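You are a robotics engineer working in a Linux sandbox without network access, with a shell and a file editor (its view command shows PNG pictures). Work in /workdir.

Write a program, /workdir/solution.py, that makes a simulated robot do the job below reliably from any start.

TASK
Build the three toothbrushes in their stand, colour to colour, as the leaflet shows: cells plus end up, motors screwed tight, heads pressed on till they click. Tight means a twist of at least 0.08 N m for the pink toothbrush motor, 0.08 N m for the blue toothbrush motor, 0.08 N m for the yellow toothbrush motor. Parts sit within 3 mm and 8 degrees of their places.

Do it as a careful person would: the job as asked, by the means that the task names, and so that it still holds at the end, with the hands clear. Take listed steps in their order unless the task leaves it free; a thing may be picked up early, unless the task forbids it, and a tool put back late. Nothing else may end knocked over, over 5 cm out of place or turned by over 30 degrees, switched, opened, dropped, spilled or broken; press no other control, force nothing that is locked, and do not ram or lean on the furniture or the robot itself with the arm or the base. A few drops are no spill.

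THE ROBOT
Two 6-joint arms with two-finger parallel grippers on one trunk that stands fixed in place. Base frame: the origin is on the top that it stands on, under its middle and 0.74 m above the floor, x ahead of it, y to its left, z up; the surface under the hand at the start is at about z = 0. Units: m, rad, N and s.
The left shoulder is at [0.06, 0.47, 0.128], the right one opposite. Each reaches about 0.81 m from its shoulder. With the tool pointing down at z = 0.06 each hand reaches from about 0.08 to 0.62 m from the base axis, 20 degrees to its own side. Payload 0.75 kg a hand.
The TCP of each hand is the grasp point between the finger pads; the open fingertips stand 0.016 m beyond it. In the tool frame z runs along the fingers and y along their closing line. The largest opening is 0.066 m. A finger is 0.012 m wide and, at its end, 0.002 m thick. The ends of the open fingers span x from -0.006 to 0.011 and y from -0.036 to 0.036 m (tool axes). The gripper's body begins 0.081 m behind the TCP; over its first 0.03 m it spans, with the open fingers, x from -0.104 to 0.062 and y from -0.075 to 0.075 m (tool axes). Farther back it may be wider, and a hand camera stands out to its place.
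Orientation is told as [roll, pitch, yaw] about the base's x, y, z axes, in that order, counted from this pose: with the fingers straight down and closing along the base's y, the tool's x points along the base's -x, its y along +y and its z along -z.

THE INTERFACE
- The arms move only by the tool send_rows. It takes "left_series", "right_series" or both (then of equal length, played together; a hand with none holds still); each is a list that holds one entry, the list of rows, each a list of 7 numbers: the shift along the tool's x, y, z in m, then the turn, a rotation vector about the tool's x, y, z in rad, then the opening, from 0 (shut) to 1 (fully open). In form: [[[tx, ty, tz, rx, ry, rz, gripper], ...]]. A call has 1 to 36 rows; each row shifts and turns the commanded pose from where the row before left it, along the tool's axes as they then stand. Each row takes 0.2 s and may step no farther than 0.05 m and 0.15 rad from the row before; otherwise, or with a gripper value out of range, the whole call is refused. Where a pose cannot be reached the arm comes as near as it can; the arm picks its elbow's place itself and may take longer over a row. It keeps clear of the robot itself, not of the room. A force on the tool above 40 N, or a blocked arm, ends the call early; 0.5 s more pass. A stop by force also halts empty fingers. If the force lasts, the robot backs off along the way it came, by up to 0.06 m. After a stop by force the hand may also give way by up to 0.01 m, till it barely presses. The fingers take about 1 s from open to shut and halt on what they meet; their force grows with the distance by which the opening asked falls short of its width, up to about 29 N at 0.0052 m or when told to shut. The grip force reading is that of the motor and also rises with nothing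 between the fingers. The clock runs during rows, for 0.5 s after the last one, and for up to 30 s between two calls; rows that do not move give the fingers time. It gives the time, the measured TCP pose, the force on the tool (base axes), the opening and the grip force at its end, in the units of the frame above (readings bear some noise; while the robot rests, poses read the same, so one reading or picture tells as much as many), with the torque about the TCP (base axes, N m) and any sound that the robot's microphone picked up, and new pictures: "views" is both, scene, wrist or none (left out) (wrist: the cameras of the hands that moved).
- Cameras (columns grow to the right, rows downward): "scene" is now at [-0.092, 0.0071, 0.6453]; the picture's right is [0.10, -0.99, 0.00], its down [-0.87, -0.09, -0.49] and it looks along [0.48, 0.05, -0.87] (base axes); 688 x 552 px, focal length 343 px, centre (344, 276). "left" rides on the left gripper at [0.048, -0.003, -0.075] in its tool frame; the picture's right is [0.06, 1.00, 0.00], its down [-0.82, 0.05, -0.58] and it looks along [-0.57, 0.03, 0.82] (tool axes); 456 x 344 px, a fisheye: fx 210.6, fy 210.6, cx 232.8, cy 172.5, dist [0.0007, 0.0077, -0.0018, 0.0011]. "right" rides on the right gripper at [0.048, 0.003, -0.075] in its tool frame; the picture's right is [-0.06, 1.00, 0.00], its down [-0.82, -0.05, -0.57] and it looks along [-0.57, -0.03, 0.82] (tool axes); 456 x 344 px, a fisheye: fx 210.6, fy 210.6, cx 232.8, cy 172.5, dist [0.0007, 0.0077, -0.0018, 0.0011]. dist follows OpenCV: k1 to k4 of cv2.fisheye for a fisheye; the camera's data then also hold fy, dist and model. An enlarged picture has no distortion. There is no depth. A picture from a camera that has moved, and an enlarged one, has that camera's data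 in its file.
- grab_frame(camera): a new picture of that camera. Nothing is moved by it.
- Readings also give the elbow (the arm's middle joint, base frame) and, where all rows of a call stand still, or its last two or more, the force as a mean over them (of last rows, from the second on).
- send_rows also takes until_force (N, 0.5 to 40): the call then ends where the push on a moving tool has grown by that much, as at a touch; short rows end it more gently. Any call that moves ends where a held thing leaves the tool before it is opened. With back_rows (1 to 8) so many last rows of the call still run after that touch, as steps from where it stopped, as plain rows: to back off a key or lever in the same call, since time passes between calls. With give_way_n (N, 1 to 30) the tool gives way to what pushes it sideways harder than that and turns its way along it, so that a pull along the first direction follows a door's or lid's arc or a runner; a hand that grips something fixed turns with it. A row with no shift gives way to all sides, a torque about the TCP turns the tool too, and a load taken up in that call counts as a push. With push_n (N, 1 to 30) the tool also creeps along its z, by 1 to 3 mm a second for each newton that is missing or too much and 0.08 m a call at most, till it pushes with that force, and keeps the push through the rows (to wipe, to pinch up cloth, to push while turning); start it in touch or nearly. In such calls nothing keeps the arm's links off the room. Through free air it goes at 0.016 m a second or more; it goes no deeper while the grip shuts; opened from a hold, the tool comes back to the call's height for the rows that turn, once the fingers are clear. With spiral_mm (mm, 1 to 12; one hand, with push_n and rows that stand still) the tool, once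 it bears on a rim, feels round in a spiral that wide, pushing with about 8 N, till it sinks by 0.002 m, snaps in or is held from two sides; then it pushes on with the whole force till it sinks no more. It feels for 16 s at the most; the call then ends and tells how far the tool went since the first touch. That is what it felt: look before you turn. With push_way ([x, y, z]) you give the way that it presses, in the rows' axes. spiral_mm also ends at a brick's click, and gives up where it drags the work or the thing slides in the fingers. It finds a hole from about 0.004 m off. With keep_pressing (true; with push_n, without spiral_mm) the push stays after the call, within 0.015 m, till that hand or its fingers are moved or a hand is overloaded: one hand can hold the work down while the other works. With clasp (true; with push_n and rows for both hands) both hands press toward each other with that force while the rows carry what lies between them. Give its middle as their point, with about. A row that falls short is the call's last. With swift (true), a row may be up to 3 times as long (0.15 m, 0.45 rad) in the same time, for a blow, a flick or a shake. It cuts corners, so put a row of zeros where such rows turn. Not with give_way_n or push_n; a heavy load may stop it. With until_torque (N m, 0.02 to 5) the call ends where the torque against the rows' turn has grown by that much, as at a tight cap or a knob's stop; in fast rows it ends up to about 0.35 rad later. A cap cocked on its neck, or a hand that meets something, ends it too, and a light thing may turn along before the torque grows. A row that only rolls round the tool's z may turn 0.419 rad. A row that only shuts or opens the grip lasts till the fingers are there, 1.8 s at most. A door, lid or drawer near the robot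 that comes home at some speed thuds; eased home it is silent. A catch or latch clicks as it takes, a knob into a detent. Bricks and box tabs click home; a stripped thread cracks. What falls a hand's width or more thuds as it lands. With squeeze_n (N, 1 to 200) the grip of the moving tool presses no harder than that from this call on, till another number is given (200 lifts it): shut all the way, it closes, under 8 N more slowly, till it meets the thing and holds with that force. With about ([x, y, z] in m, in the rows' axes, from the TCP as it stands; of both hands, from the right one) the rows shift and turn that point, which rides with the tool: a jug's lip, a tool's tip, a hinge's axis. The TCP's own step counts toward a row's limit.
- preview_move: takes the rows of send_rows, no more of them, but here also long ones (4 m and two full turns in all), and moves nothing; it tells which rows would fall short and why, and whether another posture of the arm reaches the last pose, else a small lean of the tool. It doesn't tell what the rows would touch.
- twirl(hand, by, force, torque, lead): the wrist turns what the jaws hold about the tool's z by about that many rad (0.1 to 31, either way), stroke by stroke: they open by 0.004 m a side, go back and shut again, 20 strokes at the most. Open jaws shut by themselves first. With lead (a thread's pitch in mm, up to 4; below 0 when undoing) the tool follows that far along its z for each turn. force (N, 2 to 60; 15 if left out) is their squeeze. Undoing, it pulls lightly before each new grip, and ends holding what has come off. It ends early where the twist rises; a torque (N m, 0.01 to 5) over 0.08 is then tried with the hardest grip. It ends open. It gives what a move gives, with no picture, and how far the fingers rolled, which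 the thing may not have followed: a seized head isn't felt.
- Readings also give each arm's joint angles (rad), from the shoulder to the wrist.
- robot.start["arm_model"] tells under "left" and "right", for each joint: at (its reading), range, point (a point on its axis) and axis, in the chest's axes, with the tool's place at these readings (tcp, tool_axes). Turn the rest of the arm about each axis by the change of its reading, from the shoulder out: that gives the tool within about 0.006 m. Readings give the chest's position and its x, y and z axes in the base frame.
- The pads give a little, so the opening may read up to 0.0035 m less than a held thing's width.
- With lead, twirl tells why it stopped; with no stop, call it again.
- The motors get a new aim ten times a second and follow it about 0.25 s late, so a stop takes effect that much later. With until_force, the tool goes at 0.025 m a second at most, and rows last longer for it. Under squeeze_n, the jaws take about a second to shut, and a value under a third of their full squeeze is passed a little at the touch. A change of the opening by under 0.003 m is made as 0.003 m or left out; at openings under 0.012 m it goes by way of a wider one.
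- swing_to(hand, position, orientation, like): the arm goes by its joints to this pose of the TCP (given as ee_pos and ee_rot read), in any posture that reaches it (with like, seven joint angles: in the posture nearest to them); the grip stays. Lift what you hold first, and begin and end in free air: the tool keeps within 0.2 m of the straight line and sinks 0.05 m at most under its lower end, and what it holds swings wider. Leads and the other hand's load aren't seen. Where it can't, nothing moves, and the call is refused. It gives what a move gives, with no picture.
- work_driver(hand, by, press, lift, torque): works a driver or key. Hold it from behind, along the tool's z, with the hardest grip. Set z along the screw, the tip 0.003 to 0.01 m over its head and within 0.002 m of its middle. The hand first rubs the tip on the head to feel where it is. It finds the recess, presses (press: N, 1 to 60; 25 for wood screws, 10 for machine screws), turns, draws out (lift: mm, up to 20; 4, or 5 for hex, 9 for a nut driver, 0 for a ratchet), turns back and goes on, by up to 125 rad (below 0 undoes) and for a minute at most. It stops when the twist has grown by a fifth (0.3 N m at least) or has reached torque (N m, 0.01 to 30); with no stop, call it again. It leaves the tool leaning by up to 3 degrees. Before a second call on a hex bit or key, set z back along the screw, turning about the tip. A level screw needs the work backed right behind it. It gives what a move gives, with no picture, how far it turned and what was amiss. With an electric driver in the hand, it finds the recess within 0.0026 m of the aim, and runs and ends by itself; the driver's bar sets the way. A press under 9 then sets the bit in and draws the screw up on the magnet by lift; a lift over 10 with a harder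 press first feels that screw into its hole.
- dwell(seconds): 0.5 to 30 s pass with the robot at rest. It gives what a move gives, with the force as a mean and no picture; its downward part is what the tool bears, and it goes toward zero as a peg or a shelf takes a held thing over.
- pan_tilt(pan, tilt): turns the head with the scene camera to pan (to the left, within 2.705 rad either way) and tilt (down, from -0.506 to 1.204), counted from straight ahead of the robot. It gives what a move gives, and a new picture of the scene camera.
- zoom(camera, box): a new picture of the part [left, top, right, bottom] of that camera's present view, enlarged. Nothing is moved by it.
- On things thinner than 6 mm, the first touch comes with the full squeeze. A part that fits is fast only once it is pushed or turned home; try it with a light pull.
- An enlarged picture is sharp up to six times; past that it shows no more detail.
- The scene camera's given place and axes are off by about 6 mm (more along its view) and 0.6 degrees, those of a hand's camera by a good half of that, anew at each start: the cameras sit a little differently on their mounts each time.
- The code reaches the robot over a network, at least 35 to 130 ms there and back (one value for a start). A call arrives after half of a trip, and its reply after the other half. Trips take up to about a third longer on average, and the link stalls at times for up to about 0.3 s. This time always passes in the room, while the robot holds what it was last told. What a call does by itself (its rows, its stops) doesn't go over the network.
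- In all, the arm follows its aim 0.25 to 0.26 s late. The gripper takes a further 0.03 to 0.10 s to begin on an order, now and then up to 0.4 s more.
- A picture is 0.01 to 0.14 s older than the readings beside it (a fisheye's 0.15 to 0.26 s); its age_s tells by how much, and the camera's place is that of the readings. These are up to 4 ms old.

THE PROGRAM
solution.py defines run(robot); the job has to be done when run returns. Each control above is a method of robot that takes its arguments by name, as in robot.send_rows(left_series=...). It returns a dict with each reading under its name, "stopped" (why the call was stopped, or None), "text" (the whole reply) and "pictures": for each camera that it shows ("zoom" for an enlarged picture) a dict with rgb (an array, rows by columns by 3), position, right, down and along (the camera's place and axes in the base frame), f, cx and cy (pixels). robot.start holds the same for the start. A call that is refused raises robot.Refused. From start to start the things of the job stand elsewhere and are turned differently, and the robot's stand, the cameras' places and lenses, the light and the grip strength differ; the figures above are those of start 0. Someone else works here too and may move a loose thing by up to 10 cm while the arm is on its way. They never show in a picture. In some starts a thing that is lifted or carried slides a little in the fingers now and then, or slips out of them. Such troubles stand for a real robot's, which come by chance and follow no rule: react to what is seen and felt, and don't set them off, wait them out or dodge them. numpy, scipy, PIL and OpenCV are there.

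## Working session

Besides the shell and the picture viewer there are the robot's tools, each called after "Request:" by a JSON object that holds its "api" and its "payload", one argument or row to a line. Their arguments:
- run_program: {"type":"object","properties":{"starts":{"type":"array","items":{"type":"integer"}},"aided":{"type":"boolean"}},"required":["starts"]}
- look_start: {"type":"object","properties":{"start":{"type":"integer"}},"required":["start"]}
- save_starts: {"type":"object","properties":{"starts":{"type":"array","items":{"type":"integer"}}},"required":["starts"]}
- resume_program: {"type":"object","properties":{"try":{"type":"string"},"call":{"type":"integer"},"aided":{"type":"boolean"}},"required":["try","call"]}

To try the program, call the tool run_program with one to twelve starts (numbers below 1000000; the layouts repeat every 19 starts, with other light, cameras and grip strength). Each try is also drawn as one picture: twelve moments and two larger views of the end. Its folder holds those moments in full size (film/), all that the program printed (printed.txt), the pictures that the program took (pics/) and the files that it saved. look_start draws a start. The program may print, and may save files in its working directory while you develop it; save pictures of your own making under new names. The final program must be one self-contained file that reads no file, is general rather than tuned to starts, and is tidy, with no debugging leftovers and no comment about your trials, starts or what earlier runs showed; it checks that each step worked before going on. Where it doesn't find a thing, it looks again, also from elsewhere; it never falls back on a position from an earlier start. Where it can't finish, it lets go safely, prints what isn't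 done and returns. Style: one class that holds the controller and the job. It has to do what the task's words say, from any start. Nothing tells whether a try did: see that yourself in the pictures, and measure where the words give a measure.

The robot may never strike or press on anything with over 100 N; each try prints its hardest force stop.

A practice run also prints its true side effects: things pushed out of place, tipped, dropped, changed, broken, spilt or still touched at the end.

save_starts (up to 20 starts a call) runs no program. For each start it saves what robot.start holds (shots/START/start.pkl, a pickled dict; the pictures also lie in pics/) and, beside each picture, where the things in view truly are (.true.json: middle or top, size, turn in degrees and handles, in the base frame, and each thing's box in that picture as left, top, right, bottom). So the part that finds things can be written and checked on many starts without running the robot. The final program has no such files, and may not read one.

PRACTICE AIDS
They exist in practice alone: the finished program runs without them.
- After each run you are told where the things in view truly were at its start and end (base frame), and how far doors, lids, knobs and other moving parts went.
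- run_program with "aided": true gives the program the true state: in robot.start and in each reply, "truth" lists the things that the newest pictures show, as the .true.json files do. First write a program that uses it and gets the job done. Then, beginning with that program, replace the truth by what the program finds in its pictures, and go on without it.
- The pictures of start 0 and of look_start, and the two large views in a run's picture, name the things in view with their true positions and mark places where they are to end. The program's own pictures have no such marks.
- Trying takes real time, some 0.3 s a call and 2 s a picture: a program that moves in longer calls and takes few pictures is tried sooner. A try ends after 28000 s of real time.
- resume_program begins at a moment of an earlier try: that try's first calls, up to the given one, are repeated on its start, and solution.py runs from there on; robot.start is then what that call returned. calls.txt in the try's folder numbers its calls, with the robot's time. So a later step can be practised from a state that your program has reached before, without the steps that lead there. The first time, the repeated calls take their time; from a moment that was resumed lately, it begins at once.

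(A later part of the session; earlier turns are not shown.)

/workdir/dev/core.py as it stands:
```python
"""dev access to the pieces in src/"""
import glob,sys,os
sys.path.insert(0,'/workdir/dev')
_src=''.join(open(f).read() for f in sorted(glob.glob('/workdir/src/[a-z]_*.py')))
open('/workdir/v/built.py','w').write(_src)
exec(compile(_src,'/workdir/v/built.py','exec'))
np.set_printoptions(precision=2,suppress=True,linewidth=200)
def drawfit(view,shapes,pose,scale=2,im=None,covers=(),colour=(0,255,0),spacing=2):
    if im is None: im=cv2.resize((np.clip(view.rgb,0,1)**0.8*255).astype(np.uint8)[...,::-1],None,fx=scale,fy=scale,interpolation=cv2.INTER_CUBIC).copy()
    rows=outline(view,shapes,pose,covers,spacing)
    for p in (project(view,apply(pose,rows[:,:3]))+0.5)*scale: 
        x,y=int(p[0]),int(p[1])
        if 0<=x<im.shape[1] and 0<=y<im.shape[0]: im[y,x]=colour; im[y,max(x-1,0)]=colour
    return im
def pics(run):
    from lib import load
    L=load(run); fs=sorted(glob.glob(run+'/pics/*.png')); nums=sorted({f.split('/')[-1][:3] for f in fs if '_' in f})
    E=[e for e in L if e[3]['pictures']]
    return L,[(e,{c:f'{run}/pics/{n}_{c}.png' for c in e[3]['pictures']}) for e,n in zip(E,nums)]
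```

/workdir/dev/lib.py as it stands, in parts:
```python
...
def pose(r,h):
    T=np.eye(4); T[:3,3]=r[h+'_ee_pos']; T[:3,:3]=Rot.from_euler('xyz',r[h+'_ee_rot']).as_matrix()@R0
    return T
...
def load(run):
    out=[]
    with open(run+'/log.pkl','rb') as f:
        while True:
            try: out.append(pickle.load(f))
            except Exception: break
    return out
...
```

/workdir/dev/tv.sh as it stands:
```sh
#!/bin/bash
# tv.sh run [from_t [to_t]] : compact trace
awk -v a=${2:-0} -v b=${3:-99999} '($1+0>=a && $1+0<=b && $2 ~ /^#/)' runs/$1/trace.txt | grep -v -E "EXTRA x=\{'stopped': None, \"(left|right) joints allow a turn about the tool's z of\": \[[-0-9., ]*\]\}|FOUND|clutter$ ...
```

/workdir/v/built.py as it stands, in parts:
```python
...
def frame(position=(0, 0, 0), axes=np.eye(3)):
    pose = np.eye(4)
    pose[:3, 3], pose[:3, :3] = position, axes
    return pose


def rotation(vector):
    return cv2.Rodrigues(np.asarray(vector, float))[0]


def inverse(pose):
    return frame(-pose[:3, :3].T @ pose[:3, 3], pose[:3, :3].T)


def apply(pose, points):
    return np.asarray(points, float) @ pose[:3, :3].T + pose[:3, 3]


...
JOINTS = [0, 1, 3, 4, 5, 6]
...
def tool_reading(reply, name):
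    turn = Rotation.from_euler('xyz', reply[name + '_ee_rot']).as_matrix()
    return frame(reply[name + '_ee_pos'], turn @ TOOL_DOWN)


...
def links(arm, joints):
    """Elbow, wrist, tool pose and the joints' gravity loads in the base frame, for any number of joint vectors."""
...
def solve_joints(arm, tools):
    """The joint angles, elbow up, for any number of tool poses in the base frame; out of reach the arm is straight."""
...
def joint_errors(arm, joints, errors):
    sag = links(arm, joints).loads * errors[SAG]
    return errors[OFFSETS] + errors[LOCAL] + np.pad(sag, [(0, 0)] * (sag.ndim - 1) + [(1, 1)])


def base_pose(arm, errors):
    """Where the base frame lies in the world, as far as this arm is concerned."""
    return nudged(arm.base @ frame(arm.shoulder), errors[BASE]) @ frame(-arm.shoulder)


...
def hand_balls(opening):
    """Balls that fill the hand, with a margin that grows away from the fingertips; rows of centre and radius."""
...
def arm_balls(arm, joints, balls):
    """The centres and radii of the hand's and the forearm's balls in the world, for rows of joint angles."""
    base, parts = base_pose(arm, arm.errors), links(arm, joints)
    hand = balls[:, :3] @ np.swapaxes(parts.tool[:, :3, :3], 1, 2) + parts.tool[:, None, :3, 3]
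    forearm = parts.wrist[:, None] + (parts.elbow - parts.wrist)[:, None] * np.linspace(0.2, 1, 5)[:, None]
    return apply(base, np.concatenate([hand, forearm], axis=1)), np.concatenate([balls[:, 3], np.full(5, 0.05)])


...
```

```bash
cd /workdir; X="travelled|look" dev/tv.sh 020_start2 30 | awk 'NR<=110' | cut -c1-200; echo; dev/tv.sh 020_start15 25
```

```text
 39.5 #35 CHECKPOINT what=handle cpu=11.6
 39.5 #35 MOVE part=yellow handle arm=right cost=0.00824 lean=0 w=26 pocket=2 goal=[ 0. -62. 26.]
 42.6 #38 refit part=yellow handle hits=267 share=0.838 d=[ 0.1 0.2 0.4 4.4 2.3 -33.6] mid=[ 63.2 -42. 48.9] spin=7.02 tilt=0.243 true=[ 63. -42. 49.]y-83.0t0 pic=1
 45.8 #41 near d=[ 1.6 -0.7 1. -0.5 -0.4 -1.6] op=38.1
 46.6 #42 at d=[ 0.4 0.2 0.8 4.2 2.1 -0.2]
 47.6 #43 shut op=22.1 d=[ 0. 0.4 -0.1 2.1 1.8 -0.2]
 51.2 #47 load part=yellow handle hits=141 share=0.484 d=[ -0.1 0.2 0.4 -3. 2.5 -11.7] pic=2
 52.4 #48 lined log=[0.4] h=2.61
 54.2 #50 sunk d=[-0.1 -1. -4.9]
 55.2 #51 lower z=36.1 d=[-0. 0.3 1.7] F=[2.1 4.5 0.1]
 56.2 #52 lower z=28.8 d=[-0. 0.3 1.4] F=[-0.5 -0.7 1.5]
 57.0 #53 lower z=26 d=[0.1 0.4 0.8] F=[ 0.9 -0.5 3.1]
 58.1 #54 opened d=[-0.7 0.6 -0.3 1.9 2. -1.1]
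 60.1 #57 refit part=yellow handle hits=172 share=0.651 d=[ 0. 0.3 -0.6 0.9 4. -13.2] mid=[ 0.2 -61.4 61.2] spin=-0.804 tilt=0.303 true=[ 0. -62. 61.]y-90.0t0 pic=3
 61.5 #58 CHECKPOINT what=cell cpu=12.3
 61.5 #58 MOVE part=dry cell arm=right cost=0.347 lean=0 w=14 pocket=2 goal=[ 0. -62. 60.]
 66.9 #61 refit part=dry cell hits=112 share=0.797 d=[-0.2 0.1 0.2 3.2 4.3 -0. ] mid=[-66.8 -26.2 39.2] spin=-0.000547 tilt=0.182 true=[-67. -26. 39.]y-158.0t0 pic=4
 73.3 #68 near d=[-1.2 0.1 1.2 6.4 -0.1 3.1] op=26
 76.6 #72 at d=[-0.4 -0.2 -0.2 -6. -1.5 -3.2]
 77.8 #73 shut op=12.6 d=[-0. 0. -0. -5.6 -3.3 -6.2]
 83.0 #77 load part=dry cell hits=92.2 share=0.569 d=[-0.6 0.3 -0.3 -7.8 -5. -0.9] pic=5
 83.0 #77 refit part=yellow handle hits=91.7 share=0.752 d=[-0.1 -0.2 0.1 -2.4 1.8 -3.6] mid=[ 0.2 -61.5 61.3] spin=-1.01 tilt=0.309 true=[ 0. -62. 61.]y-90.0t0 pic=6
 93.9 #90 lined log=[2.1 2.3 0.7 1.3 1.2 0.9 2.4 0.8 1.5 1.4 1.4 2.1] h=0.22
 95.5 #92 sunk d=[ 0.1 -2. -0.9]
 96.7 #95 load part=dry cell hits=106 share=0.594 d=[ 2.1 -0.6 -0.4 14.1 51.9 -1.9] pic=7
 96.7 #95 refit part=yellow handle hits=91.1 share=0.828 d=[-0.2 -0.2 0.1 -0. 1.4 2.1] mid=[ 0.1 -61.7 61.4] spin=-0.892 tilt=0.389 true=[ 0. -62. 61.]y-90.0t0 pic=8
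 98.2 #98 load part=dry cell hits=101 share=0.598 d=[ 0. -0. 0. 0.4 0.7 -1.6] pic=9
 98.2 #98 refit part=yellow handle hits=105 share=0.819 d=[-0. -0.2 0.1 -1.3 -0.5 -4.1] mid=[ 0. -61.8 61.5] spin=-1.13 tilt=0.349 true=[ 0. -62. 61.]y-90.0t0 pic=10
 101.7 #102 lined log=[0.7 1.7 1.1 0.4] h=5.62
 103.3 #104 sunk d=[-1.1 0.4 -5.2]
 104.3 #105 lower z=81.8 d=[-1.6 0.3 -0.1] F=[1.4 5.5 0.3]
 105.3 #106 lower z=72.8 d=[-1.6 -1.2 -1.9] F=[0.6 1.3 1.9]
 106.3 #107 lower z=61.9 d=[-1.2 -1.5 -0.1] F=[0.5 1.4 1.6]
 107.1 #108 lower z=60 d=[-0.4 -1.4 -1.2] F=[-0.9 -3.1 -0.7]
 108.1 #109 opened d=[ 0.2 0.1 -0.1 0.6 1.9 0.1]
 110.1 #112 refit part=dry cell hits=15.8 share=0.219 d=[ 0. -0.6 1. 11.9 -5.7 0.6] mid=[ -0.3 -64. 84.7] spin=60.2 tilt=0.494 true=[ 0. -63. 82.]y-94.0t0 pic=11
 111.5 #113 CHECKPOINT what=motor cpu=13.7
 111.5 #113 MOVE part=yellow motor arm=right cost=0.033 lean=0 w=25 pocket=2 goal=[ 0. -62. 94.]
 114.1 #116 refit part=yellow motor hits=148 share=0.849 d=[ 0.1 -0.1 0.1 2.4 8. -0. ] mid=[ 60.5 -191. 55.2] spin=-0.000207 tilt=0.425 true=[ 60. -191. 55.]y-90.0t0 pic=12
 119.2 #120 near d=[-0.6 1.9 2.6 0.3 0.4 -0.1] op=37.5
 121.6 #123 at d=[-0.4 0.5 -0.2 -1.5 1.3 -2.7]
 122.6 #124 shut op=23 d=[-0.5 1. -0.1 -1.5 1.4 -2.7]
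 127.6 #128 load part=yellow motor hits=108 share=0.53 d=[-0.4 0.1 0.2 -6.2 -2.5 -0.4] pic=13
 127.6 #128 refit part=yellow handle hits=8.96 share=0.39 d=[ 0. -0. 0. 1.1 3.7 3.2] mid=[ 0.2 -61.9 61.5] spin=-0.94 tilt=0.569 true=[ 0. -63. 61.]y-90.0t0 pic=14
 129.5 #130 lined log=[1.3 0.4] h=6.29
 131.1 #132 sunk d=[-1.6 -0.8 -5.5]
 132.1 #133 lower z=94 d=[-0.4 0.9 0.5] F=[1.8 3.3 2.8]
 133.1 #134 opened d=[-0.4 0.6 -1. 4.1 -4.2 2.7]
 135.7 #137 refit part=yellow motor hits=89.1 share=0.537 d=[ 0.1 -0.4 0.2 14. -0.6 0.9] mid=[ -0. -61.7 135.6] spin=30 tilt=0.53 true=[ 0. -62. 135.]y-60.0t0 pic=15
 137.1 #138 CHECKPOINT what=motor cpu=14.4
 137.1 #138 SCREW arm=right cost=0.00348
 138.3 #141 refit part=yellow motor hits=109 share=0.562 d=[ 0. 0.1 -0.1 3.1 2. 9. ] mid=[ 0.1 -61.7 135.5] spin=30.5 tilt=0.712 true=[ 0. -62. 135.]y-60.0t0 pic=16
 204.5 #145 twirled d=[ -0.7 -2. -5.2 19.5 19.7 -2568.7] op=56.3 x={'fingers rolled': 15.184, 'strokes': 6} text=t: 204.5
 214.7 #150 refit part=yellow motor hits=98.8 share=0.565 d=[ 0.7 -0.4 1.4 -4.9 -0.5 7.1] mid=[ 0.7 -61.9 130.4] spin=30.9 tilt=0.43 true=[ 0. -62. 130.]y157.0t0 pic=17
 216.0 #151 CHECKPOINT what=ring cpu=14.8
 216.0 #151 MOVE part=yellow ring arm=right cost=4.15 lean=0 w=18 pocket=2 goal=[ 0. -62. 150.]
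 221.0 #154 refit part=yellow ring hits=121 share=0.82 d=[-0.4 1.1 -1.1 4.1 -4.2 0. ] mid=[ 55.6 -304.8 2.6] spin=-0.000209 tilt=0.34 true=[ 56. -306. 4.]y118.0t180 pic=18
 224.1 #157 near d=[ 0.9 0.5 0.9 -0.8 1.2 -1.8] op=30.5
 226.5 #160 at d=[-0.3 -0.6 0. 0.8 -2.3 2.5]
 227.5 #161 shut op=15.7 d=[-0.4 -0.6 -0.5 -1.2 -1.3 2.5]
 234.8 #165 load part=yellow ring hits=110 share=0.673 d=[-0.6 -0. 0.5 -2.3 -6.9 2.6] pic=19
 234.8 #165 refit part=yellow motor hits=84.1 share=0.584 d=[ 0.3 -0.4 -0.1 -8.3 2. -9.6] mid=[ 1.2 -62. 130.3] spin=30.4 tilt=0.18 true=[ 0. -62. 130.]y157.0t0 pic=20
 239.8 #171 lined log=[1.1 1.6 1.6 1.5 1.5 0.5] h=2.84
 241.5 #173 sunk d=[ 0.1 0.3 -5.6]
 242.5 #174 lower z=155 d=[0.8 0.7 0.5] F=[1.7 5.7 1.4]
 243.3 #175 lower z=150 d=[-0.2 1.1 1.5] F=[1.8 4.7 1.4]
 244.3 #176 opened d=[-0.2 -0.3 -0.4 0.1 -0. 1.9]
 246.3 #179 refit part=yellow ring hits=64 share=0.64 d=[ 0.8 -0.7 -3.3 2.6 5. -4.8] mid=[ 1.9 -61.6 152.1] spin=-90.4 tilt=0.493 true=[ 0. -61. 153.]y19.0t180 pic=21
 247.7 #180 CHECKPOINT what=head cpu=15.9
 247.7 #180 MOVE part=yellow head arm=right cost=1.43 lean=47 w=14 pocket=2 goal=[ 0. -62. 156.]
 256.9 #184 refit part=yellow head hits=192 share=0.697 d=[ -0. 0. 0.1 1.7 1.7 -19.8] mid=[ 0.2 -135.1 51.6] spin=-0.328 tilt=0.412 true=[ -2. -135. 52.]y-90.0t0 pic=22
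 261.2 #187 near d=[ 0.2 -1. 0.2 0.2 -2.9 -0.2] op=25.8
 263.6 #190 at d=[-0.2 0.7 -0.3 0.6 4.2 -0.1]
 264.6 #191 shut op=12.6 d=[-0.5 0.2 -0.7 -2.9 6.5 -5. ]
 269.4 #195 load part=yellow head hits=122 share=0.464 d=[-0.2 0. 0.1 -4.4 5.2 6.2] pic=23
 269.4 #195 refit part=yellow motor hits=23.6 share=0.576 d=[-0.4 -0. 0. 0.6 -3.1 0.5] mid=[ 0.6 -62. 130.3] spin=30.4 tilt=0.0146 true=[ 0. -62. 130.]y157.0t0 pic=24
 270.9 #198 load part=yellow head hits=117 share=0.423 d=[ 0. -0. -0.1 0.3 -0.2 0.4] pic=25
 270.9 #198 load part=yellow head hits=117 share=0.423 d=[ 0. -0. -0.1 0.5 -0.2 0.2] pic=26
 270.9 #198 refit part=yellow motor hits=16.3 share=0.509 d=[-0.6 -0.3 0. -0. -9.1 -0.7] mid=[ 0.2 -62.3 130.3] spin=30.3 tilt=0.349 true=[ 0. -62. 130.]y157.0t0 pic=27
 272.5 #199 lined log=[0.2] h=3.72
 274.1 #201 sunk d=[ 0.3 -0.5 -2.4]
 275.3 #204 load part=yellow head hits=117 share=0.432 d=[ 0. -0. -0.1 -0.3 0.4 1.6] pic=28
 275.3 #204 load part=yellow head hits=116 share=0.431 d=[ 0. -0. -0.1 -0.5 0.4 1.8] pic=29
 275.3 #204 refit part=yellow motor hits=19.7 share=0.533 d=[-0.5 -0.2 0. 4.7 -6.4 1. ] mid=[ 0.4 -62.3 130.3] spin=30.4 tilt=0.293 true=[ 0. -62. 130.]y157.0t0 pic=30
 276.9 #207 load part=yellow head hits=120 share=0.435 d=[-0. -0. -0.1 1.4 -1.5 0.4] pic=31
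 276.9 #207 load part=yellow head hits=120 share=0.436 d=[-0. -0. -0.1 1.3 -1.4 0.6] pic=32
 276.9 #207 refit part=yellow motor hits=13.7 share=0.458 d=[-0.5 -0.3 -0. 6. -7.1 -0. ] mid=[ 0.3 -62.5 130.3] spin=30.4 tilt=0.378 true=[ 0. -62. 130.]y157.0t0 pic=33
 285.0 #216 lined log=[0.3 1.4 0.6 0.9 0.7 1.3 1.3 0.9 0.3] h=7.8
 286.6 #218 sunk d=[ 0.2 0.8 -3.3]
 287.4 #219 lower z=162 d=[-0.3 1.2 4.4] F=[-1.3 3.8 3.4]
 288.6 #222 load part=yellow head hits=115 share=0.421 d=[ 0. -0.1 -0.1 -0.4 -0.1 3.7] pic=34
 288.6 #222 load part=yellow head hits=116 share=0.422 d=[ 0. -0.1 -0.1 -0.2 -0.1 3.6] pic=35
 288.6 #222 refit part=yellow motor hits=13.8 share=0.459 d=[-0.6 -0.1 0. 6.2 -8.6 0.5] mid=[ 0.2 -62.4 130.3] spin=30.4 tilt=0.442 true=[ 0. -62. 130.]y157.0t0 pic=36
 290.2 #225 load part=yellow head hits=122 share=0.445 d=[ 0. -0.1 -0.1 2.3 -1. 1.4] pic=37
 290.2 #225 load part=yellow head hits=121 share=0.443 d=[ 0. -0.1 -0.1 2.6 -1.2 1.1] pic=38
 290.2 #225 refit part=yellow motor hits=14.2 share=0.417 d=[-0.6 -0.3 0. 8.5 -8.1 -0.2] mid=[ 0.2 -62.7 130.3] spin=30.4 tilt=0.53 true=[ 0. -62. 130.]y157.0t0 pic=39
 295.8 #231 lined log=[0.6 1.4 1.3 1.3 0.8 0.4] h=1.58
 297.4 #233 sunk d=[2.6 0.7 1.6]
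 298.6 #236 load part=yellow head hits=98 share=0.358 d=[ -0.1 -0.2 -0.5 -8.8 -31.7 26.1] pic=40
 298.6 #236 load part=yellow head hits=115 share=0.426 d=[ -0.4 -0.2 -0.5 -0.8 -44.9 20.8] pic=41
 298.6 #236 refit part=yellow motor hits=18 share=0.462 d=[ -1. -0.5 0. 5.3 -12.9 -0.8] mid=[ -0.3 -62.7 130.3] spin=30.3 tilt=0.622 true=[ 0. -62. 130.]y157.0t0 pic=42
 300.1 #239 load part=yellow head hits=112 share=0.396 d=[ -0.2 -0.3 -0.5 -4.7 -38.9 24.7] pic=43
 300.1 #239 load part=yellow head hits=115 share=0.409 d=[ -0.3 -0.3 -0.5 -3.3 -42.7 23.5] pic=44
 300.1 #239 refit part=yellow motor hits=12.4 share=0.387 d=[ -0.7 -0.3 0. 6.7 -10.3 0.3] mid=[ 0. -62.6 130.3] spin=30.4 tilt=0.536 true=[ 0. -62. 130.]y157.0t0 pic=45
 309.9 #250 lined log=[0.7 0.6 2.1 2.6 0.5 0.7 0.8 0.9 1.5 0.9 0.6] h=9.4
 311.7 #252 sunk d=[2.6 6.3 1.6]
 312.9 #255 load part=yellow head hits=103 share=0.38 d=[ -0.2 -0.2 -0.4 -4. -39.1 18.9] pic=46
 312.9 #255 load part=yellow head hits=108 share=0.396 d=[ -0.2 -0.2 -0.5 -4.8 -41.4 21.6] pic=47
 312.9 #255 refit part=yellow motor hits=17.2 share=0.505 d=[-0.6 -0.6 -0. 9.2 -8.7 0.5] mid=[ 0.2 -63. 130.3] spin=30.4 tilt=0.578 true=[ 0. -62. 130.]y158.0t0 pic=48
 314.4 #258 load part=yellow head hits=114 share=0.413 d=[ -0.2 -0.2 -0.5 -7.9 -38. 24.2] pic=49

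 25.6 #30 travelled arm=right lack=-12 d=[ 0.6 -0.7 2.3 3.6 2.2 -0.2] trim=[ 1.8 2.9 3.6 -2.1 -5. 1.3]
 25.6 #33 look arm=right hits=191 share=0.595 d=[-1.8 0.2 0.2 0.3 0.2 0.6]
 28.9 #34 travelled arm=right lack=-12 d=[ 0.2 0.8 -0.8 -1.5 -2.5 -3.7] trim=[-0.9 0.9 2.9 0.2 -2. -5. ]
 28.9 #35 look arm=left hits=75.5 share=0.74 d=[-0.6 0.9 0.2 5.1 -4.6 -1.4]
 44.0 #36 travelled arm=left lack=-12 d=[ 0.1 0.1 -0.9 -2.4 -0.1 0.2] trim=[ 0.2 2.8 -0.1 1.7 -1.4 1.3]
 44.0 #39 look arm=left hits=94.4 share=0.732 d=[ 0.3 1. 0.9 3.2 -4.4 -0.1]
 47.4 #40 travelled arm=left lack=-12 d=[-1.1 -0.9 -0.4 -1. 6.2 2.2] trim=[-0.7 0.6 1.5 -4.3 -4.3 -2.2]
 47.4 #43 look arm=left hits=245 share=0.758 d=[-0.4 -0.5 -0.8 0.2 -0.7 -0.7]
 50.1 #44 travelled arm=left lack=-12 d=[-0.2 -0.8 0.3 -1.8 -3.4 -2.4] trim=[-2.9 0.9 2.1 -2.4 -1.9 -1.6]
 50.1 #47 look arm=left hits=285 share=0.668 d=[ 1.2 -0.4 0.9 -4.6 0.5 -0.3]
 53.2 #48 travelled arm=left lack=-12 d=[ 1. -0. 0.8 -1.1 -4.9 -0.6] trim=[-2.5 1. 5. 1. -0.8 -0.2]
 53.2 #49 look arm=right hits=37.3 share=0.746 d=[-1.4 -1.3 3.4 4.5 -4. 0.3]
 56.1 #50 travelled arm=right lack=-12 d=[ 0.3 -0.5 -0.9 -2.1 2.4 0.9] trim=[ 0.9 -0. 0.8 0. -1.7 -2.2]
 56.1 #53 look arm=right hits=125 share=0.731 d=[-1.4 -0.2 1.9 1. -2.6 -0.4]
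 59.0 #54 travelled arm=right lack=-12 d=[-1.3 0.8 -0.9 -1.2 -0.9 2.1] trim=[-3.4 0.5 -3. 1.4 1.1 -4.1]
 59.0 #57 look arm=right hits=207 share=0.74 d=[ 0.2 0.1 -0.6 -1. -0.9 0.4]
 62.1 #58 travelled arm=right lack=-12 d=[ 1.7 -0.3 1.9 2. 0.5 3. ] trim=[ 2.6 -1.8 5.9 0.7 -4.2 4.8]
 81.2 #59 CHECKPOINT what=handle cpu=32.3
 81.2 #59 MOVE part=blue handle arm=left cost=3.25 lean=58 w=26 pocket=1 goal=[ 0. 0. 26.]
 86.7 #60 STOP why=stopped in row 14 (left hand): the force on the tool passed its limit at 46 N (the readings are from after the stop); the commanded pose is now the measured one
```

```bash
cd /workdir; cat > dev/j1.py <<'E'
import sys; sys.path.insert(0,'/workdir/dev')
import pickle,glob,numpy as np
np.set_printoptions(precision=1,suppress=True,linewidth=200)
def moves(run):
    out=[]
    with open(run+'/moves.pkl','rb') as f:
        while True:
            try: out.append(pickle.load(f))
            except Exception: break
    return out
if __name__=='__main__':
  for run in sorted(glob.glob('/workdir/runs/020_start[024]')):
    M=moves(run); last={}
    n=0
    for name,before,after,aim,way,nr,kw,loads,st in M:
        if name in last:
            da=aim-last[name]
            nz=np.abs(da)>1e-6
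            if 0<nz.sum()<=3 and n<45:
                n+=1
                print(name[0],'daim',da*1000,'dq',(after-before)*1000,'err',(aim-after)*1000,'ld',loads[:2])
        last[name]=aim
    print()
E
python3 dev/j1.py | cut -c1-190 | sed -n 47,92p
```

```text
r daim [ 0.   0.   0.  -7.7  1.5  0. ] dq [-0.5  0.2 -0.3  0.8  7.  -1.1] err [ -2.4 -10.9  -6.   -7.3   3.1  -1.6] ld [5.9 3.7]
r daim [  0.    0.    0.   -2.6 -10.7   0. ] dq [ 0.6  0.3 -0.4 -9.  -5.2  0.6] err [ -3.  -11.2  -5.6  -0.9  -2.5  -2.2] ld [5.9 3.7]
r daim [ 0.   0.   0.  10.4  0.   0. ] dq [0. 0. 0. 0. 0. 0.] err [ -3.  -11.2  -5.6   9.6  -2.5  -2.2] ld [5.9 3.7]
r daim [0.  0.  0.  5.4 0.  0. ] dq [-0.6 -0.4  0.4 11.4 -6.7 -1.5] err [ -2.4 -10.8  -6.1   3.6   4.2  -0.7] ld [5.9 3.7]
r daim [ 0.   0.   0.  -9.9 12.2  0. ] dq [ 0.1  0.2 -0.6 -7.4  9.3  2.1] err [ -2.5 -11.   -5.4   1.1   7.   -2.8] ld [5.9 3.7]
r daim [0. 6. 0. 0. 0. 0.] dq [ 0.2  1.7 -0.1 -1.3  7.4 -0. ] err [-2.7 -6.7 -5.3  2.4 -0.4 -2.8] ld [5.9 3.6]
r daim [ 0.  12.1  0.   0.   0.   0. ] dq [ 0.4  2.7 -1.3 -0.  -0.4  0.4] err [-3.1  2.7 -4.   2.4 -0.  -3.2] ld [5.9 3.6]
r daim [0.  0.  0.  7.5 0.  0. ] dq [ 0.9 -0.6  1.6  7.   0.3  1.1] err [  1.3 -28.1  -1.1   1.2   3.8  -1.4] ld [5.7 3.7]
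r daim [  0.    0.    0.  -10.9  -8.8   0. ] dq [ -0.2   0.2   0.1 -10.3  -2.6   2.5] err [  1.5 -28.3  -1.2   0.6  -2.3  -4. ] ld [5.7 3.7]
r daim [0.  0.  0.  9.4 0.  0. ] dq [-0.5 -0.7  0.4  5.1  0.5  0.1] err [  2.  -27.6  -1.6   4.9  -2.8  -4.1] ld [5.7 3.7]
r daim [ 0.  44.2  0.   0.   0.   0. ] dq [ 0.7 19.5  1.7  1.5 -4.2 -3.5] err [ 1.3 -2.9 -3.3  3.4  1.4 -0.6] ld [5.8 3.7]
r daim [0. 6. 0. 0. 0. 0.] dq [ 1.5  7.3 -1.1 -0.3 -0.   3.6] err [-0.2 -4.2 -2.1  3.8  1.4 -4.2] ld [5.8 3.7]
r daim [0.  0.  0.  9.8 8.4 0. ] dq [0.9 2.3 0.8 5.  1.2 1.9] err [ 4.  -3.  -2.4  3.5  4.2  0.9] ld [5.9 3.7]
r daim [ 0.  20.8  0.   0.   0.   0. ] dq [ 0.5 24.9  1.2  1.9  3.   0.1] err [ 3.5 -7.1 -3.6  1.6  1.3  0.8] ld [6.  3.6]
r daim [0.  2.6 0.  0.  0.  0. ] dq [-0.1  4.1 -0.2  0.9  0.1 -0.3] err [ 3.6 -8.6 -3.4  0.7  1.2  1.1] ld [6.  3.6]
r daim [ 0.   0.   0.  -9.1  8.2  0. ] dq [0.5 0.9 3.4 0.7 3.3 0.6] err [ 1.8 -1.7 -8.2 -5.   6.1  0.8] ld [5.8 3.7]
r daim [  0.    0.    0.   -5.6 -10.5   0. ] dq [ -0.8  -0.    1.  -10.2  -2.1   2.2] err [ 2.6 -1.6 -9.3 -0.5 -2.3 -1.4] ld [5.8 3.7]
r daim [ 0.   0.   0.  10.8 -4.1  0. ] dq [ 1.3  1.1 -0.7  9.2  0.6  0.4] err [ 1.4 -2.7 -8.5  1.1 -6.9 -1.8] ld [5.8 3.7]
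r daim [  0.    0.    0.  -10.5  -3.7   0. ] dq [  0.3   0.6   0.3  -6.2 -11.2   3. ] err [ 1.1 -3.4 -8.8 -3.2  0.6 -4.7] ld [5.8 3.7]
r daim [ 0.   0.   0.   0.  12.5  0. ] dq [-0.5 -0.   1.3  1.4  7.5 -0.6] err [  1.6  -3.4 -10.1  -4.6   5.5  -4.2] ld [5.8 3.7]
r daim [ 0.  12.2  0.   0.   0.   0. ] dq [ 0.5  9.6 -1.  -1.5  2.4 -3. ] err [ 1.1 -0.8 -9.1 -3.1  3.1 -1.2] ld [5.8 3.7]
r daim [ 0.  10.9  0.   0.   0.   0. ] dq [ 0.2 12.6 -0.2 -0.2 -2.   0.7] err [ 0.9 -2.4 -8.9 -2.8  5.1 -1.9] ld [5.9 3.7]
r daim [ 0.  15.6  0.   0.   0.   0. ] dq [-0.9 14.1  0.9  0.9  0.2  2.6] err [-2.9 -2.9 -6.2 -2.7  2.8 -3.4] ld [4.9 3.6]
r daim [0.  8.5 0.  0.  0.  0. ] dq [-0.1  2.2 -1.8  2.2  2.2 -2.7] err [-2.8  3.4 -4.4 -4.9  0.6 -0.7] ld [4.9 3.6]
r daim [ 0.  -0.   0.   0.   0.   6.3] dq [-0.7 -1.1  1.4  0.2  2.7 -1.6] err [  2.9 -18.4 -10.3  -2.7   3.1  -0.9] ld [4.8 3.7]
r daim [  0.   0.   0.   0. -12.   0.] dq [ 2.4  1.9 -2.1 -0.2 -3.3  4.8] err [  0.5 -20.3  -8.3  -2.5  -5.6  -5.8] ld [4.8 3.7]
r daim [ 0.   0.   0.  -1.9  8.2  0. ] dq [-0.1 -0.4  0.5 -0.3 -2.3  0.7] err [  0.5 -19.9  -8.7  -4.1   4.9  -6.5] ld [4.8 3.7]
r daim [ 0.  -0.   0.  -1.7  4.2  0. ] dq [-0.1 -0.4  0.3 -0.   0.5 -4.2] err [  0.7 -19.4  -9.   -5.8   8.5  -2.3] ld [4.8 3.7]
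r daim [ 0.   0.   0.  -1.6  3.1  0. ] dq [-0.1 -0.9 -0.2 -0.7  9.3  0.7] err [  0.8 -18.5  -8.8  -6.7   2.4  -3.1] ld [4.8 3.7]
r daim [  0.    0.    0.    0.  -11.5   0. ] dq [ 0.3 -0.8  0.9 -2.1 -0.6  3.7] err [  0.5 -17.7  -9.7  -4.6  -8.5  -6.7] ld [4.8 3.7]
r daim [ 0.   0.   0.   0.  -5.7  0. ] dq [ -0.1  -0.2  -0.2   1.  -10.   -0.8] err [  0.6 -17.4  -9.5  -5.5  -4.3  -6. ] ld [4.8 3.7]
r daim [ 0.  -0.   0.   0.   9.6  0. ] dq [-0.9  0.1 -1.1  0.6  3.4 -2.9] err [  1.5 -17.6  -8.4  -6.1   1.9  -3.1] ld [4.8 3.7]
r daim [ 0.  48.7  0.   0.   0.   0. ] dq [ 0.8 29.   0.4 -2.7  1.5  3.2] err [ 0.6  2.1 -8.8 -3.5  0.4 -6.3] ld [4.9 3.6]
r daim [0.  6.7 0.  0.  0.  0. ] dq [ 0.5  3.6 -1.4 -0.7  0.7 -2.4] err [ 0.2  5.2 -7.4 -2.7 -0.4 -3.9] ld [4.9 3.6]
r daim [0.  0.  0.  0.  8.3 0. ] dq [-1.6  5.4 -0.8 -1.3  6.8 -1.9] err [-3.5 -5.9 -1.4 -5.8  0.5 -2.2] ld [4.9 3.6]
r daim [  0.    0.    0.   10.4 -11.    0. ] dq [ 0.7 -1.3  3.6 -0.7 -2.6  4.4] err [-4.2 -4.6 -5.   5.3 -7.8 -6.7] ld [4.8 3.6]

r daim [ 0.   0.   0.   0.  -4.6  0. ] dq [ 0.7  2.9  1.2 -1.1 -1.3  1.1] err [  3.2 -10.6   4.6  -4.4  -9.7   2.2] ld [5.9 3.5]
r daim [ 0.   0.   0.   0.  -4.8  0. ] dq [ 1.5  1.3 -0.5 -3.9 -5.3  2.8] err [  1.8 -11.9   5.1  -0.5  -9.3  -0.6] ld [5.9 3.5]
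r daim [ 0.  15.1  0.   0.   0.   0. ] dq [ 0.9  8.6  3.5 -1.6 -5.1  1.8] err [ 0.9 -5.4  1.6  1.1 -4.2 -2.4] ld [5.9 3.5]
r daim [ 0.  11.5  0.   0.   0.   0. ] dq [-0.4 11.8 -1.4  0.7 -0.6 -0.3] err [ 1.3 -5.7  3.   0.3 -3.6 -2.1] ld [6.  3.5]
r daim [ 0.   0.   0.  11.9  9.4  0. ] dq [-0.1  2.2  0.   6.   2.   3.8] err [ 2.1 -6.6  2.1  1.9  4.3  2.8] ld [5.8 3.7]
r daim [0.  0.  0.  0.  1.7 5.6] dq [ 1.   0.5  0.1 -0.9  5.   9.9] err [ 1.2 -7.   2.   2.8  1.1 -1.5] ld [5.8 3.7]
r daim [ 0.   0.   0.   0.  -8.9  0.2] dq [-0.1  3.4  0.4  0.7  0.  -0.3] err [  1.3 -10.5   1.5   2.   -7.9  -1. ] ld [5.8 3.6]
r daim [ 0.   0.   0.   0.  -3.9  0. ] dq [ 0.5  0.1  0.5 -0.4 -2.6  0.6] err [  0.8 -10.6   1.    2.4  -9.2  -1.7] ld [5.8 3.7]
r daim [ 0.  13.8  0.   0.   0.   0. ] dq [-0.4  7.1  1.5  0.1 -7.6 -0.2] err [ 1.2 -3.9 -0.5  2.3 -1.6 -1.5] ld [5.9 3.6]
```

```bash
cd /workdir; cat > dev/j2.py <<'E'
import sys; sys.path.insert(0,'/workdir/dev')
from core import *
from lib import load
from j1 import moves
np.set_printoptions(precision=1,suppress=True,linewidth=220)
run='/workdir/runs/020_start2'
L=load(run); M=moves(run)
S=[e for e in L if e[1]=='send_rows']
print(len(S),len(M))
last={};n=0
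for e,m,p in zip(S[1:],M[1:],S):
    name,before,after,aim,way,nr,kw,loads,st=m
    if name in last:
        da=aim-last[name]; nz=np.abs(da)>1e-6
        if 0<nz.sum()<=3 and n<28:
            n+=1
            dj=(np.array(e[3][name+'_joint angles'])-np.array(p[3][name+'_joint angles']))[JOINTS]
            print(e[0],'daim',da*1000,'dq',(after-before)*1000,'djoint',dj*1000, 'ik-j',(after-np.array(e[3][name+'_joint angles'])[JOINTS])*1000)
    last[name]=aim
print(S[20][3]['right_joint angles'],S[20][3]['right_ee_pos'],S[20][3]['right_ee_rot'])
E
python3 dev/j2.py
```

```text
227 227
49 daim [ 0.  11.6  0.   0.   0.   0. ] dq [ 1.3  8.   4.5 -0.3 -5.2  1.7] djoint [ 0.  9.  3. -2. -5.  2.] ik-j [ 0.7 -0.9  1.2  1.3 -0.9  1. ]
50 daim [0.  7.9 0.  0.  0.  0. ] dq [-0.4  8.1 -0.5 -2.3 -1.  -1.6] djoint [ 0.  7.  0.  0. -2.  0.] ik-j [ 0.3  0.2  0.7 -1.   0.1 -0.6]
79 daim [ 0.   0.   0.  -3.6 -7.2  0. ] dq [  0.5   3.3   1.1 -11.2  -2.1   9.7] djoint [  0.   3.   2. -10.  -3.   9.] ik-j [ 1.6 -0.8  1.  -0.6 -2.   2.3]
80 daim [ 0.   0.   0.  11.6 -6.3  0. ] dq [-0.9  1.8 -1.5  9.3 -7.3 -4.3] djoint [ 0.  0.  0.  8. -9. -4.] ik-j [ 0.7  1.  -0.6  0.7 -0.3  2.1]
81 daim [ 0.   0.   0.   0.   8.2 -5.9] dq [-0.1  2.8 -0.1  2.8  6.4 -1. ] djoint [0. 4. 0. 4. 7. 0.] ik-j [ 0.5 -0.2 -0.7 -0.5 -0.9  1.1]
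82 daim [ 0.   0.   0.  -8.7 -9.2 -0. ] dq [-0.6  0.1  2.2 -6.2 -2.8 -6.2] djoint [ 0.  1.  0. -7. -2. -7.] ik-j [-0.1 -1.2  1.4  0.3 -1.7  1.8]
83 daim [ 0.   0.   0.   8.5 -3.3  0. ] dq [ 0.6  0.5 -0.6  6.2 -2.8 -2.5] djoint [ 0.  0.  0.  7. -3. -1.] ik-j [ 0.5 -0.7  0.8 -0.5 -1.5  0.3]
84 daim [ 0.   0.   0.  -8.5  0.   0. ] dq [-0.6  0.3 -0.2 -5.9 -8.4 -0.9] djoint [ 0.  0.  0. -7. -9.  0.] ik-j [-0.  -0.4  0.6  0.6 -0.9 -0.6]
85 daim [ 0.   0.   0.   8.2 14.3  0. ] dq [-0.   0.2  0.2  5.9  7.1  4.4] djoint [0. 0. 0. 7. 9. 1.] ik-j [-0.1 -0.1  0.8 -0.4 -2.8  2.8]
86 daim [ 0.   0.   0.  -7.7  1.5  0. ] dq [-0.5  0.2 -0.3  0.8  7.  -1.1] djoint [0. 0. 0. 0. 5. 0.] ik-j [-0.6  0.1  0.5  0.4 -0.8  1.7]
87 daim [  0.    0.    0.   -2.6 -10.7   0. ] dq [ 0.6  0.3 -0.4 -9.  -5.2  0.6] djoint [ 0.  0.  0. -7. -3.  0.] ik-j [-0.   0.4  0.1 -1.7 -2.9  2.3]
88 daim [ 0.   0.   0.  10.4  0.   0. ] dq [0. 0. 0. 0. 0. 0.] djoint [ 0.  0.  0. -2. -2.  0.] ik-j [-0.   0.4  0.1  0.3 -0.9  2.3]
89 daim [0.  0.  0.  5.4 0.  0. ] dq [-0.6 -0.4  0.4 11.4 -6.7 -1.5] djoint [ 0.  0.  0. 11. -5.  0.] ik-j [-0.6 -0.   0.5  0.8 -2.6  0.8]
90 daim [ 0.   0.   0.  -9.9 12.2  0. ] dq [ 0.1  0.2 -0.6 -7.4  9.3  2.1] djoint [ 0.  0.  0. -7.  7.  2.] ik-j [-0.5  0.2 -0.1  0.4 -0.3  0.9]
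91 daim [0. 6. 0. 0. 0. 0.] dq [ 0.2  1.7 -0.1 -1.3  7.4 -0. ] djoint [ 0.  2.  0. -2.  7.  0.] ik-j [-0.4 -0.1 -0.3  1.1  0.1  0.9]
92 daim [ 0.  12.1  0.   0.   0.   0. ] dq [ 0.4  2.7 -1.3 -0.  -0.4  0.4] djoint [ 0.  2. -2.  0.  1.  0.] ik-j [-0.   0.6  0.4  1.  -1.3  1.3]
100 daim [0.  0.  0.  7.5 0.  0. ] dq [ 0.9 -0.6  1.6  7.   0.3  1.1] djoint [2. 0. 2. 7. 0. 0.] ik-j [-0.  -1.6 -0.3  0.4  0.1  2.4]
101 daim [  0.    0.    0.  -10.9  -8.8   0. ] dq [ -0.2   0.2   0.1 -10.3  -2.6   2.5] djoint [  0.  -2.   0. -10.  -2.   4.] ik-j [-0.2  0.6 -0.1  0.1 -0.5  1. ]
102 daim [0.  0.  0.  9.4 0.  0. ] dq [-0.5 -0.7  0.4  5.1  0.5  0.1] djoint [0. 0. 1. 5. 0. 0.] ik-j [-0.7 -0.1 -0.8  0.2  0.   1.1]
103 daim [ 0.  44.2  0.   0.   0.   0. ] dq [ 0.7 19.5  1.7  1.5 -4.2 -3.5] djoint [ 2. 19.  0.  0. -3. -2.] ik-j [-2.1  0.4  0.9  1.7 -1.2 -0.4]
104 daim [0. 6. 0. 0. 0. 0.] dq [ 1.5  7.3 -1.1 -0.3 -0.   3.6] djoint [0. 7. 0. 0. 0. 2.] ik-j [-0.5  0.7 -0.2  1.4 -1.2  1.2]
130 daim [0.  0.  0.  9.8 8.4 0. ] dq [0.9 2.3 0.8 5.  1.2 1.9] djoint [ 0.  1.  4.  5. -1.  0.] ik-j [-0.1  0.9 -1.3  0.8  0.5  1.6]
131 daim [ 0.  20.8  0.   0.   0.   0. ] dq [ 0.5 24.9  1.2  1.9  3.   0.1] djoint [ 0. 26.  0.  4.  5.  0.] ik-j [ 0.4 -0.2 -0.  -1.3 -1.6  1.6]
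132 daim [0.  2.6 0.  0.  0.  0. ] dq [-0.1  4.1 -0.2  0.9  0.1 -0.3] djoint [ 0.  4.  0. -2.  0.  0.] ik-j [ 0.3 -0.1 -0.2  1.6 -1.5  1.4]
167 daim [ 0.   0.   0.  -9.1  8.2  0. ] dq [0.5 0.9 3.4 0.7 3.3 0.6] djoint [0. 0. 5. 0. 3. 0.] ik-j [ 1.1 -0.1  0.3 -1.1 -0.7  1. ]
168 daim [  0.    0.    0.   -5.6 -10.5   0. ] dq [ -0.8  -0.    1.  -10.2  -2.1   2.2] djoint [  0.   0.   0. -10.  -1.   3.] ik-j [ 0.2 -0.1  1.3 -1.3 -1.8  0.2]
169 daim [ 0.   0.   0.  10.8 -4.1  0. ] dq [ 1.3  1.1 -0.7  9.2  0.6  0.4] djoint [2. 0. 2. 8. 0. 0.] ik-j [-0.5  1.  -1.4 -0.1 -1.2  0.6]
170 daim [  0.    0.    0.  -10.5  -3.7   0. ] dq [  0.3   0.6   0.3  -6.2 -11.2   3. ] djoint [  0.   2.   0.  -5. -13.   2.] ik-j [-0.2 -0.3 -1.1 -1.2  0.6  1.6]
[1.286, 0.222, 0.0, 1.703, -0.051, 1.232, -0.286] [0.1823, -0.0867, 0.1038] [-0.042, 0.03, 1.59]
```

```bash
cd /workdir; python3 - <<'E'
import sys; sys.path.insert(0,'dev')
from harness import *
L=load('runs/020_start15')
for e in L[-3:]:
    print(e[0],e[1],{k:(v if k.endswith(('pos','rot','force','angles','elbow')) else '') for k,v in e[3].items() if k.startswith('left')})
print(L[-1][3]['text'][-600:])
st=pickle.load(open(sorted(glob.glob('runs/020_start15/ck/*'))[0],'rb'))
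a=st['arms'][0]; T=tool_reading(L[-1][3],'left'); print(base_pose(a,a.errors)@T)
for s in st['surroundings']: print(s.centre,s.half)
for p in st['parts']: print(p.name,p.pose[:3,3]*1000,p.pose[:3,2])
E
ls runs/020_start15/film
```

```text
58 send_rows {'left_ee_pos': [0.239, 0.2611, 0.2656], 'left_ee_rot': [0.052, 0.122, -0.876], 'left_contact_force': [1.0, -2.0, 1.0], 'left_mean force': [1.52, -1.71, 0.75], 'left_ft_torque': '', 'left_opening': '', 'left_gripper_force': 0.1, 'left_joint angles': [0.899, -0.192, 0.0, 1.665, -0.052, 1.794, 0.01], 'left_elbow': [0.061, 0.469, 0.4341]}
59 dwell {'left_ee_pos': [0.2387, 0.2617, 0.2657], 'left_ee_rot': [0.052, 0.12, -0.876], 'left_contact_force': [0.8, -0.2, 0.4], 'left_mean force': [0.79, -0.81, 0.37], 'left_ft_torque': '', 'left_opening': '', 'left_gripper_force': 0.0, 'left_joint angles': [0.899, -0.195, 0.0, 1.667, -0.051, 1.792, 0.01], 'left_elbow': [0.0601, 0.4699, 0.4341]}
60 send_rows {'left_ee_pos': [0.4551, 0.3667, 0.267], 'left_ee_rot': [-0.194, 0.323, -0.178], 'left_contact_force': [-1.1, 0.1, -0.9], 'left_ft_torque': '', 'left_opening': '', 'left_gripper_force': 0.0, 'left_joint angles': [0.164, 0.431, 0.0, 0.88, 0.225, 2.147, 0.11], 'left_elbow': [0.237, 0.4409, 0.376], "left joints allow a turn about the tool's z of": ''}
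0.2, -0.6]
right_ft_torque: [0.06, -0.05, -0.01]
right_opening: 0.0659
right_gripper_force: 0.0
right_joint angles: [0.892, -0.195, 0.0, 1.655, 0.075, 1.763, 0.037]
right_elbow: [0.06, -0.47, 0.434]
left joints allow a turn about the tool's z of: [3.142, -2.793]
chest position: [0.0001, 0.0, 0.1281]
chest axes: [[1.0, -0.0002, 0.0], [0.0002, 1.0, 0.0], [0.0, 0.0, 1.0]]
head pan, tilt: [0.168, 1.051]
stops so far: 1, the hardest at 46 N
stopped in row 14 (left hand): the force on the tool passed its limit at 46 N (the readings are from after the stop); the commanded pose is now the measured one
[[-0.9351  0.1012 -0.3397  0.1705]
 [ 0.1578  0.9771 -0.1431  0.3044]
 [ 0.3175 -0.1874 -0.9296  0.2656]
 [ 0.      0.      0.      1.    ]]
[0.2184 0.     0.1146] [0.149 0.21  0.04 ]
[ 0.095 -0.395  0.035] [0.0619 0.0619 0.035 ]
[ 0.15   -0.44    0.0285] [0.049  0.049  0.0285]
pink handle [ 60.1664 190.9708  13.7248] [0.0026 0.0011 1.    ]
blue handle [122.2874 296.196   11.1431] [ 0.9978 -0.061   0.0263]
yellow handle [ 75.0369 -29.9257  13.9277] [0.0019 0.0006 1.    ]
dry cell [-59.7356  11.9913  14.7366] [-0.0038 -0.0002  1.    ]
dry cell [-93.6644 206.054   14.5445] [ 0.0014 -0.0022  1.    ]
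dry cell [-108.4277  257.3361    0.294 ] [-0.0012 -0.0041  1.    ]
pink motor [  57.9797 -299.0927   26.0572] [0.3866 0.9223 0.0004]
blue motor [  60.2287 -134.6897   12.9643] [ 0.0025 -0.0032  1.    ]
yellow motor [  60.0149 -190.6514   13.0796] [ 0.0053 -0.0048  1.    ]
pink ring [-54.8224 138.9622  14.2513] [-0.0002  0.0001  1.    ]
blue ring [ -36.0617 -195.9685   14.4527] [ 0.0013 -0.0005  1.    ]
yellow ring [ -93.6244 -272.8753   14.6091] [ 0.0001 -0.0006  1.    ]
pink head [  -0.2523 -191.0959   14.4492] [ 0.008  -0.0032  1.    ]
blue head [  -0.2775 -246.7128   14.7317] [ 0.0044 -0.0067  1.    ]
yellow head [   0.1521 -134.9018   14.1002] [ 0.0008 -0.0044  1.    ]
00_0s.png
01_5s.png
02_10s.png
03_17s.png
04_23s.png
05_29s.png
06_47s.png
07_53s.png
08_59s.png
09_81s.png
10_87s.png
11_87s.png
```

View /workdir/runs/020_start15/film.png

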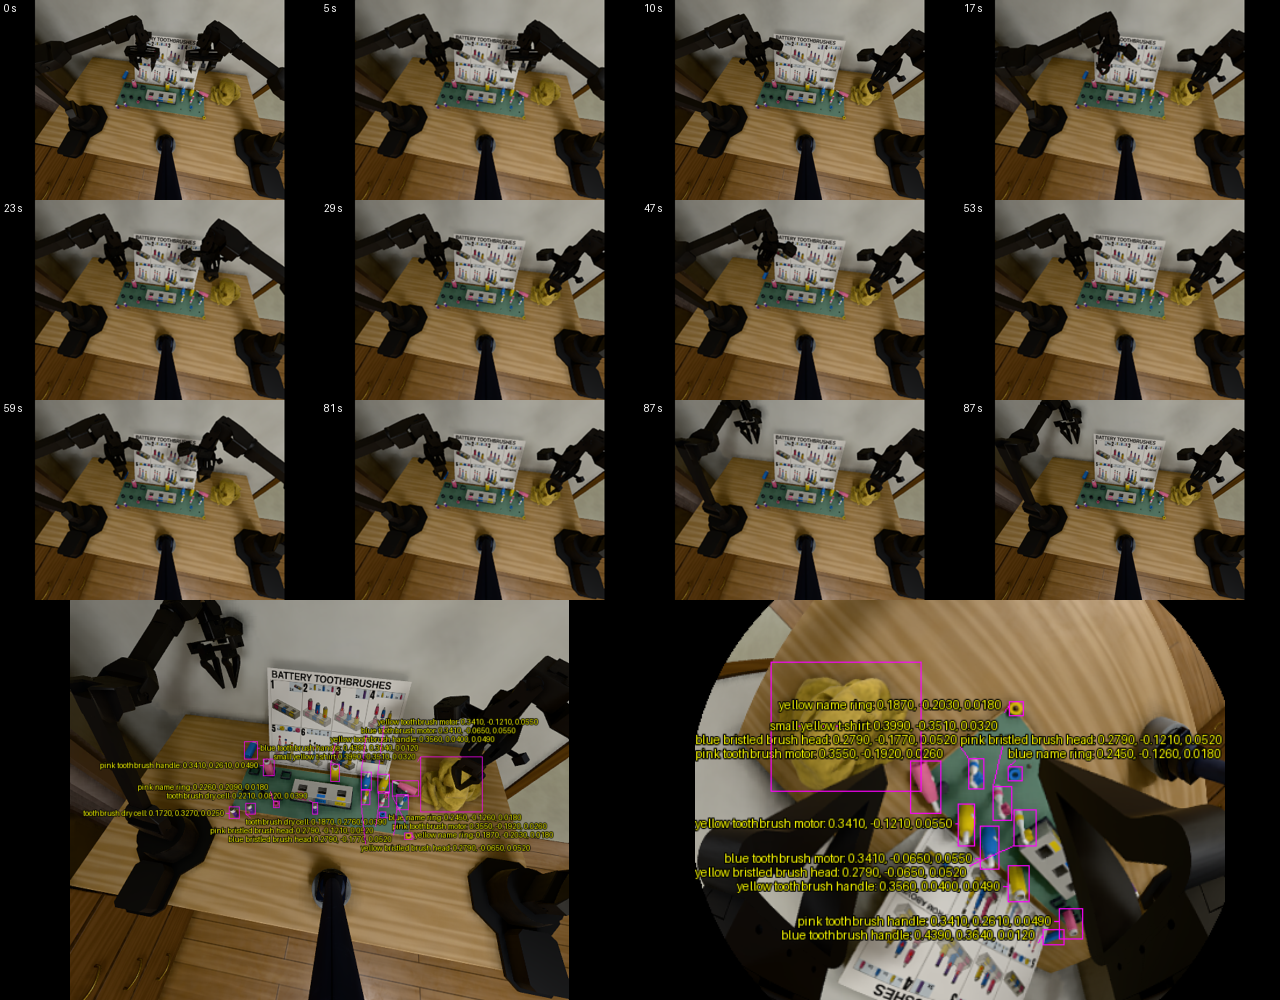

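```bash
cd /workdir; python3 - <<'E'
import sys; sys.path.insert(0,'dev')
from harness import *
L=load('runs/020_start15')
st=pickle.load(open(sorted(glob.glob('runs/020_start15/ck/*'))[0],'rb'))
a=st['arms'][0]; T=links(a,a.aim).tool
for i,row in enumerate(L[-1][2]['left_series'][0][:16]):
    T=T@frame(row[:3],rotation(row[3:6])); q=solve_joints(a,T); q=q+joint_errors(a,q,a.errors)
    P,r=arm_balls(a,q[None],hand_balls(0.038)); k=np.argmax(P[0,:,0]+r)
    if i>9: print(i+1,k,P[0,k],r[k],(P[0,k,0]+r[k]).round(3), 'base x',apply(inverse(base_pose(a,a.errors)),P[0,k]).round(3))
E
ls shots | head -30; ls shots/0
```

```text
11 81 [0.3041 0.3212 0.3411] 0.021 0.325 base x [0.589 0.382 0.343]
12 81 [0.3133 0.3199 0.316 ] 0.021 0.334 base x [0.598 0.38  0.318]
13 81 [0.325  0.3182 0.2775] 0.021 0.346 base x [0.61  0.379 0.279]
14 81 [0.334  0.3168 0.2383] 0.021 0.355 base x [0.619 0.377 0.24 ]
15 81 [0.3369 0.3165 0.199 ] 0.021 0.358 base x [0.622 0.377 0.201]
16 81 [0.337  0.3165 0.1686] 0.021 0.358 base x [0.622 0.377 0.17 ]
0
1
10
11
12
13
14
15
16
17
18
2
3
4
5
6
7
8
9
pics
start.pkl
```

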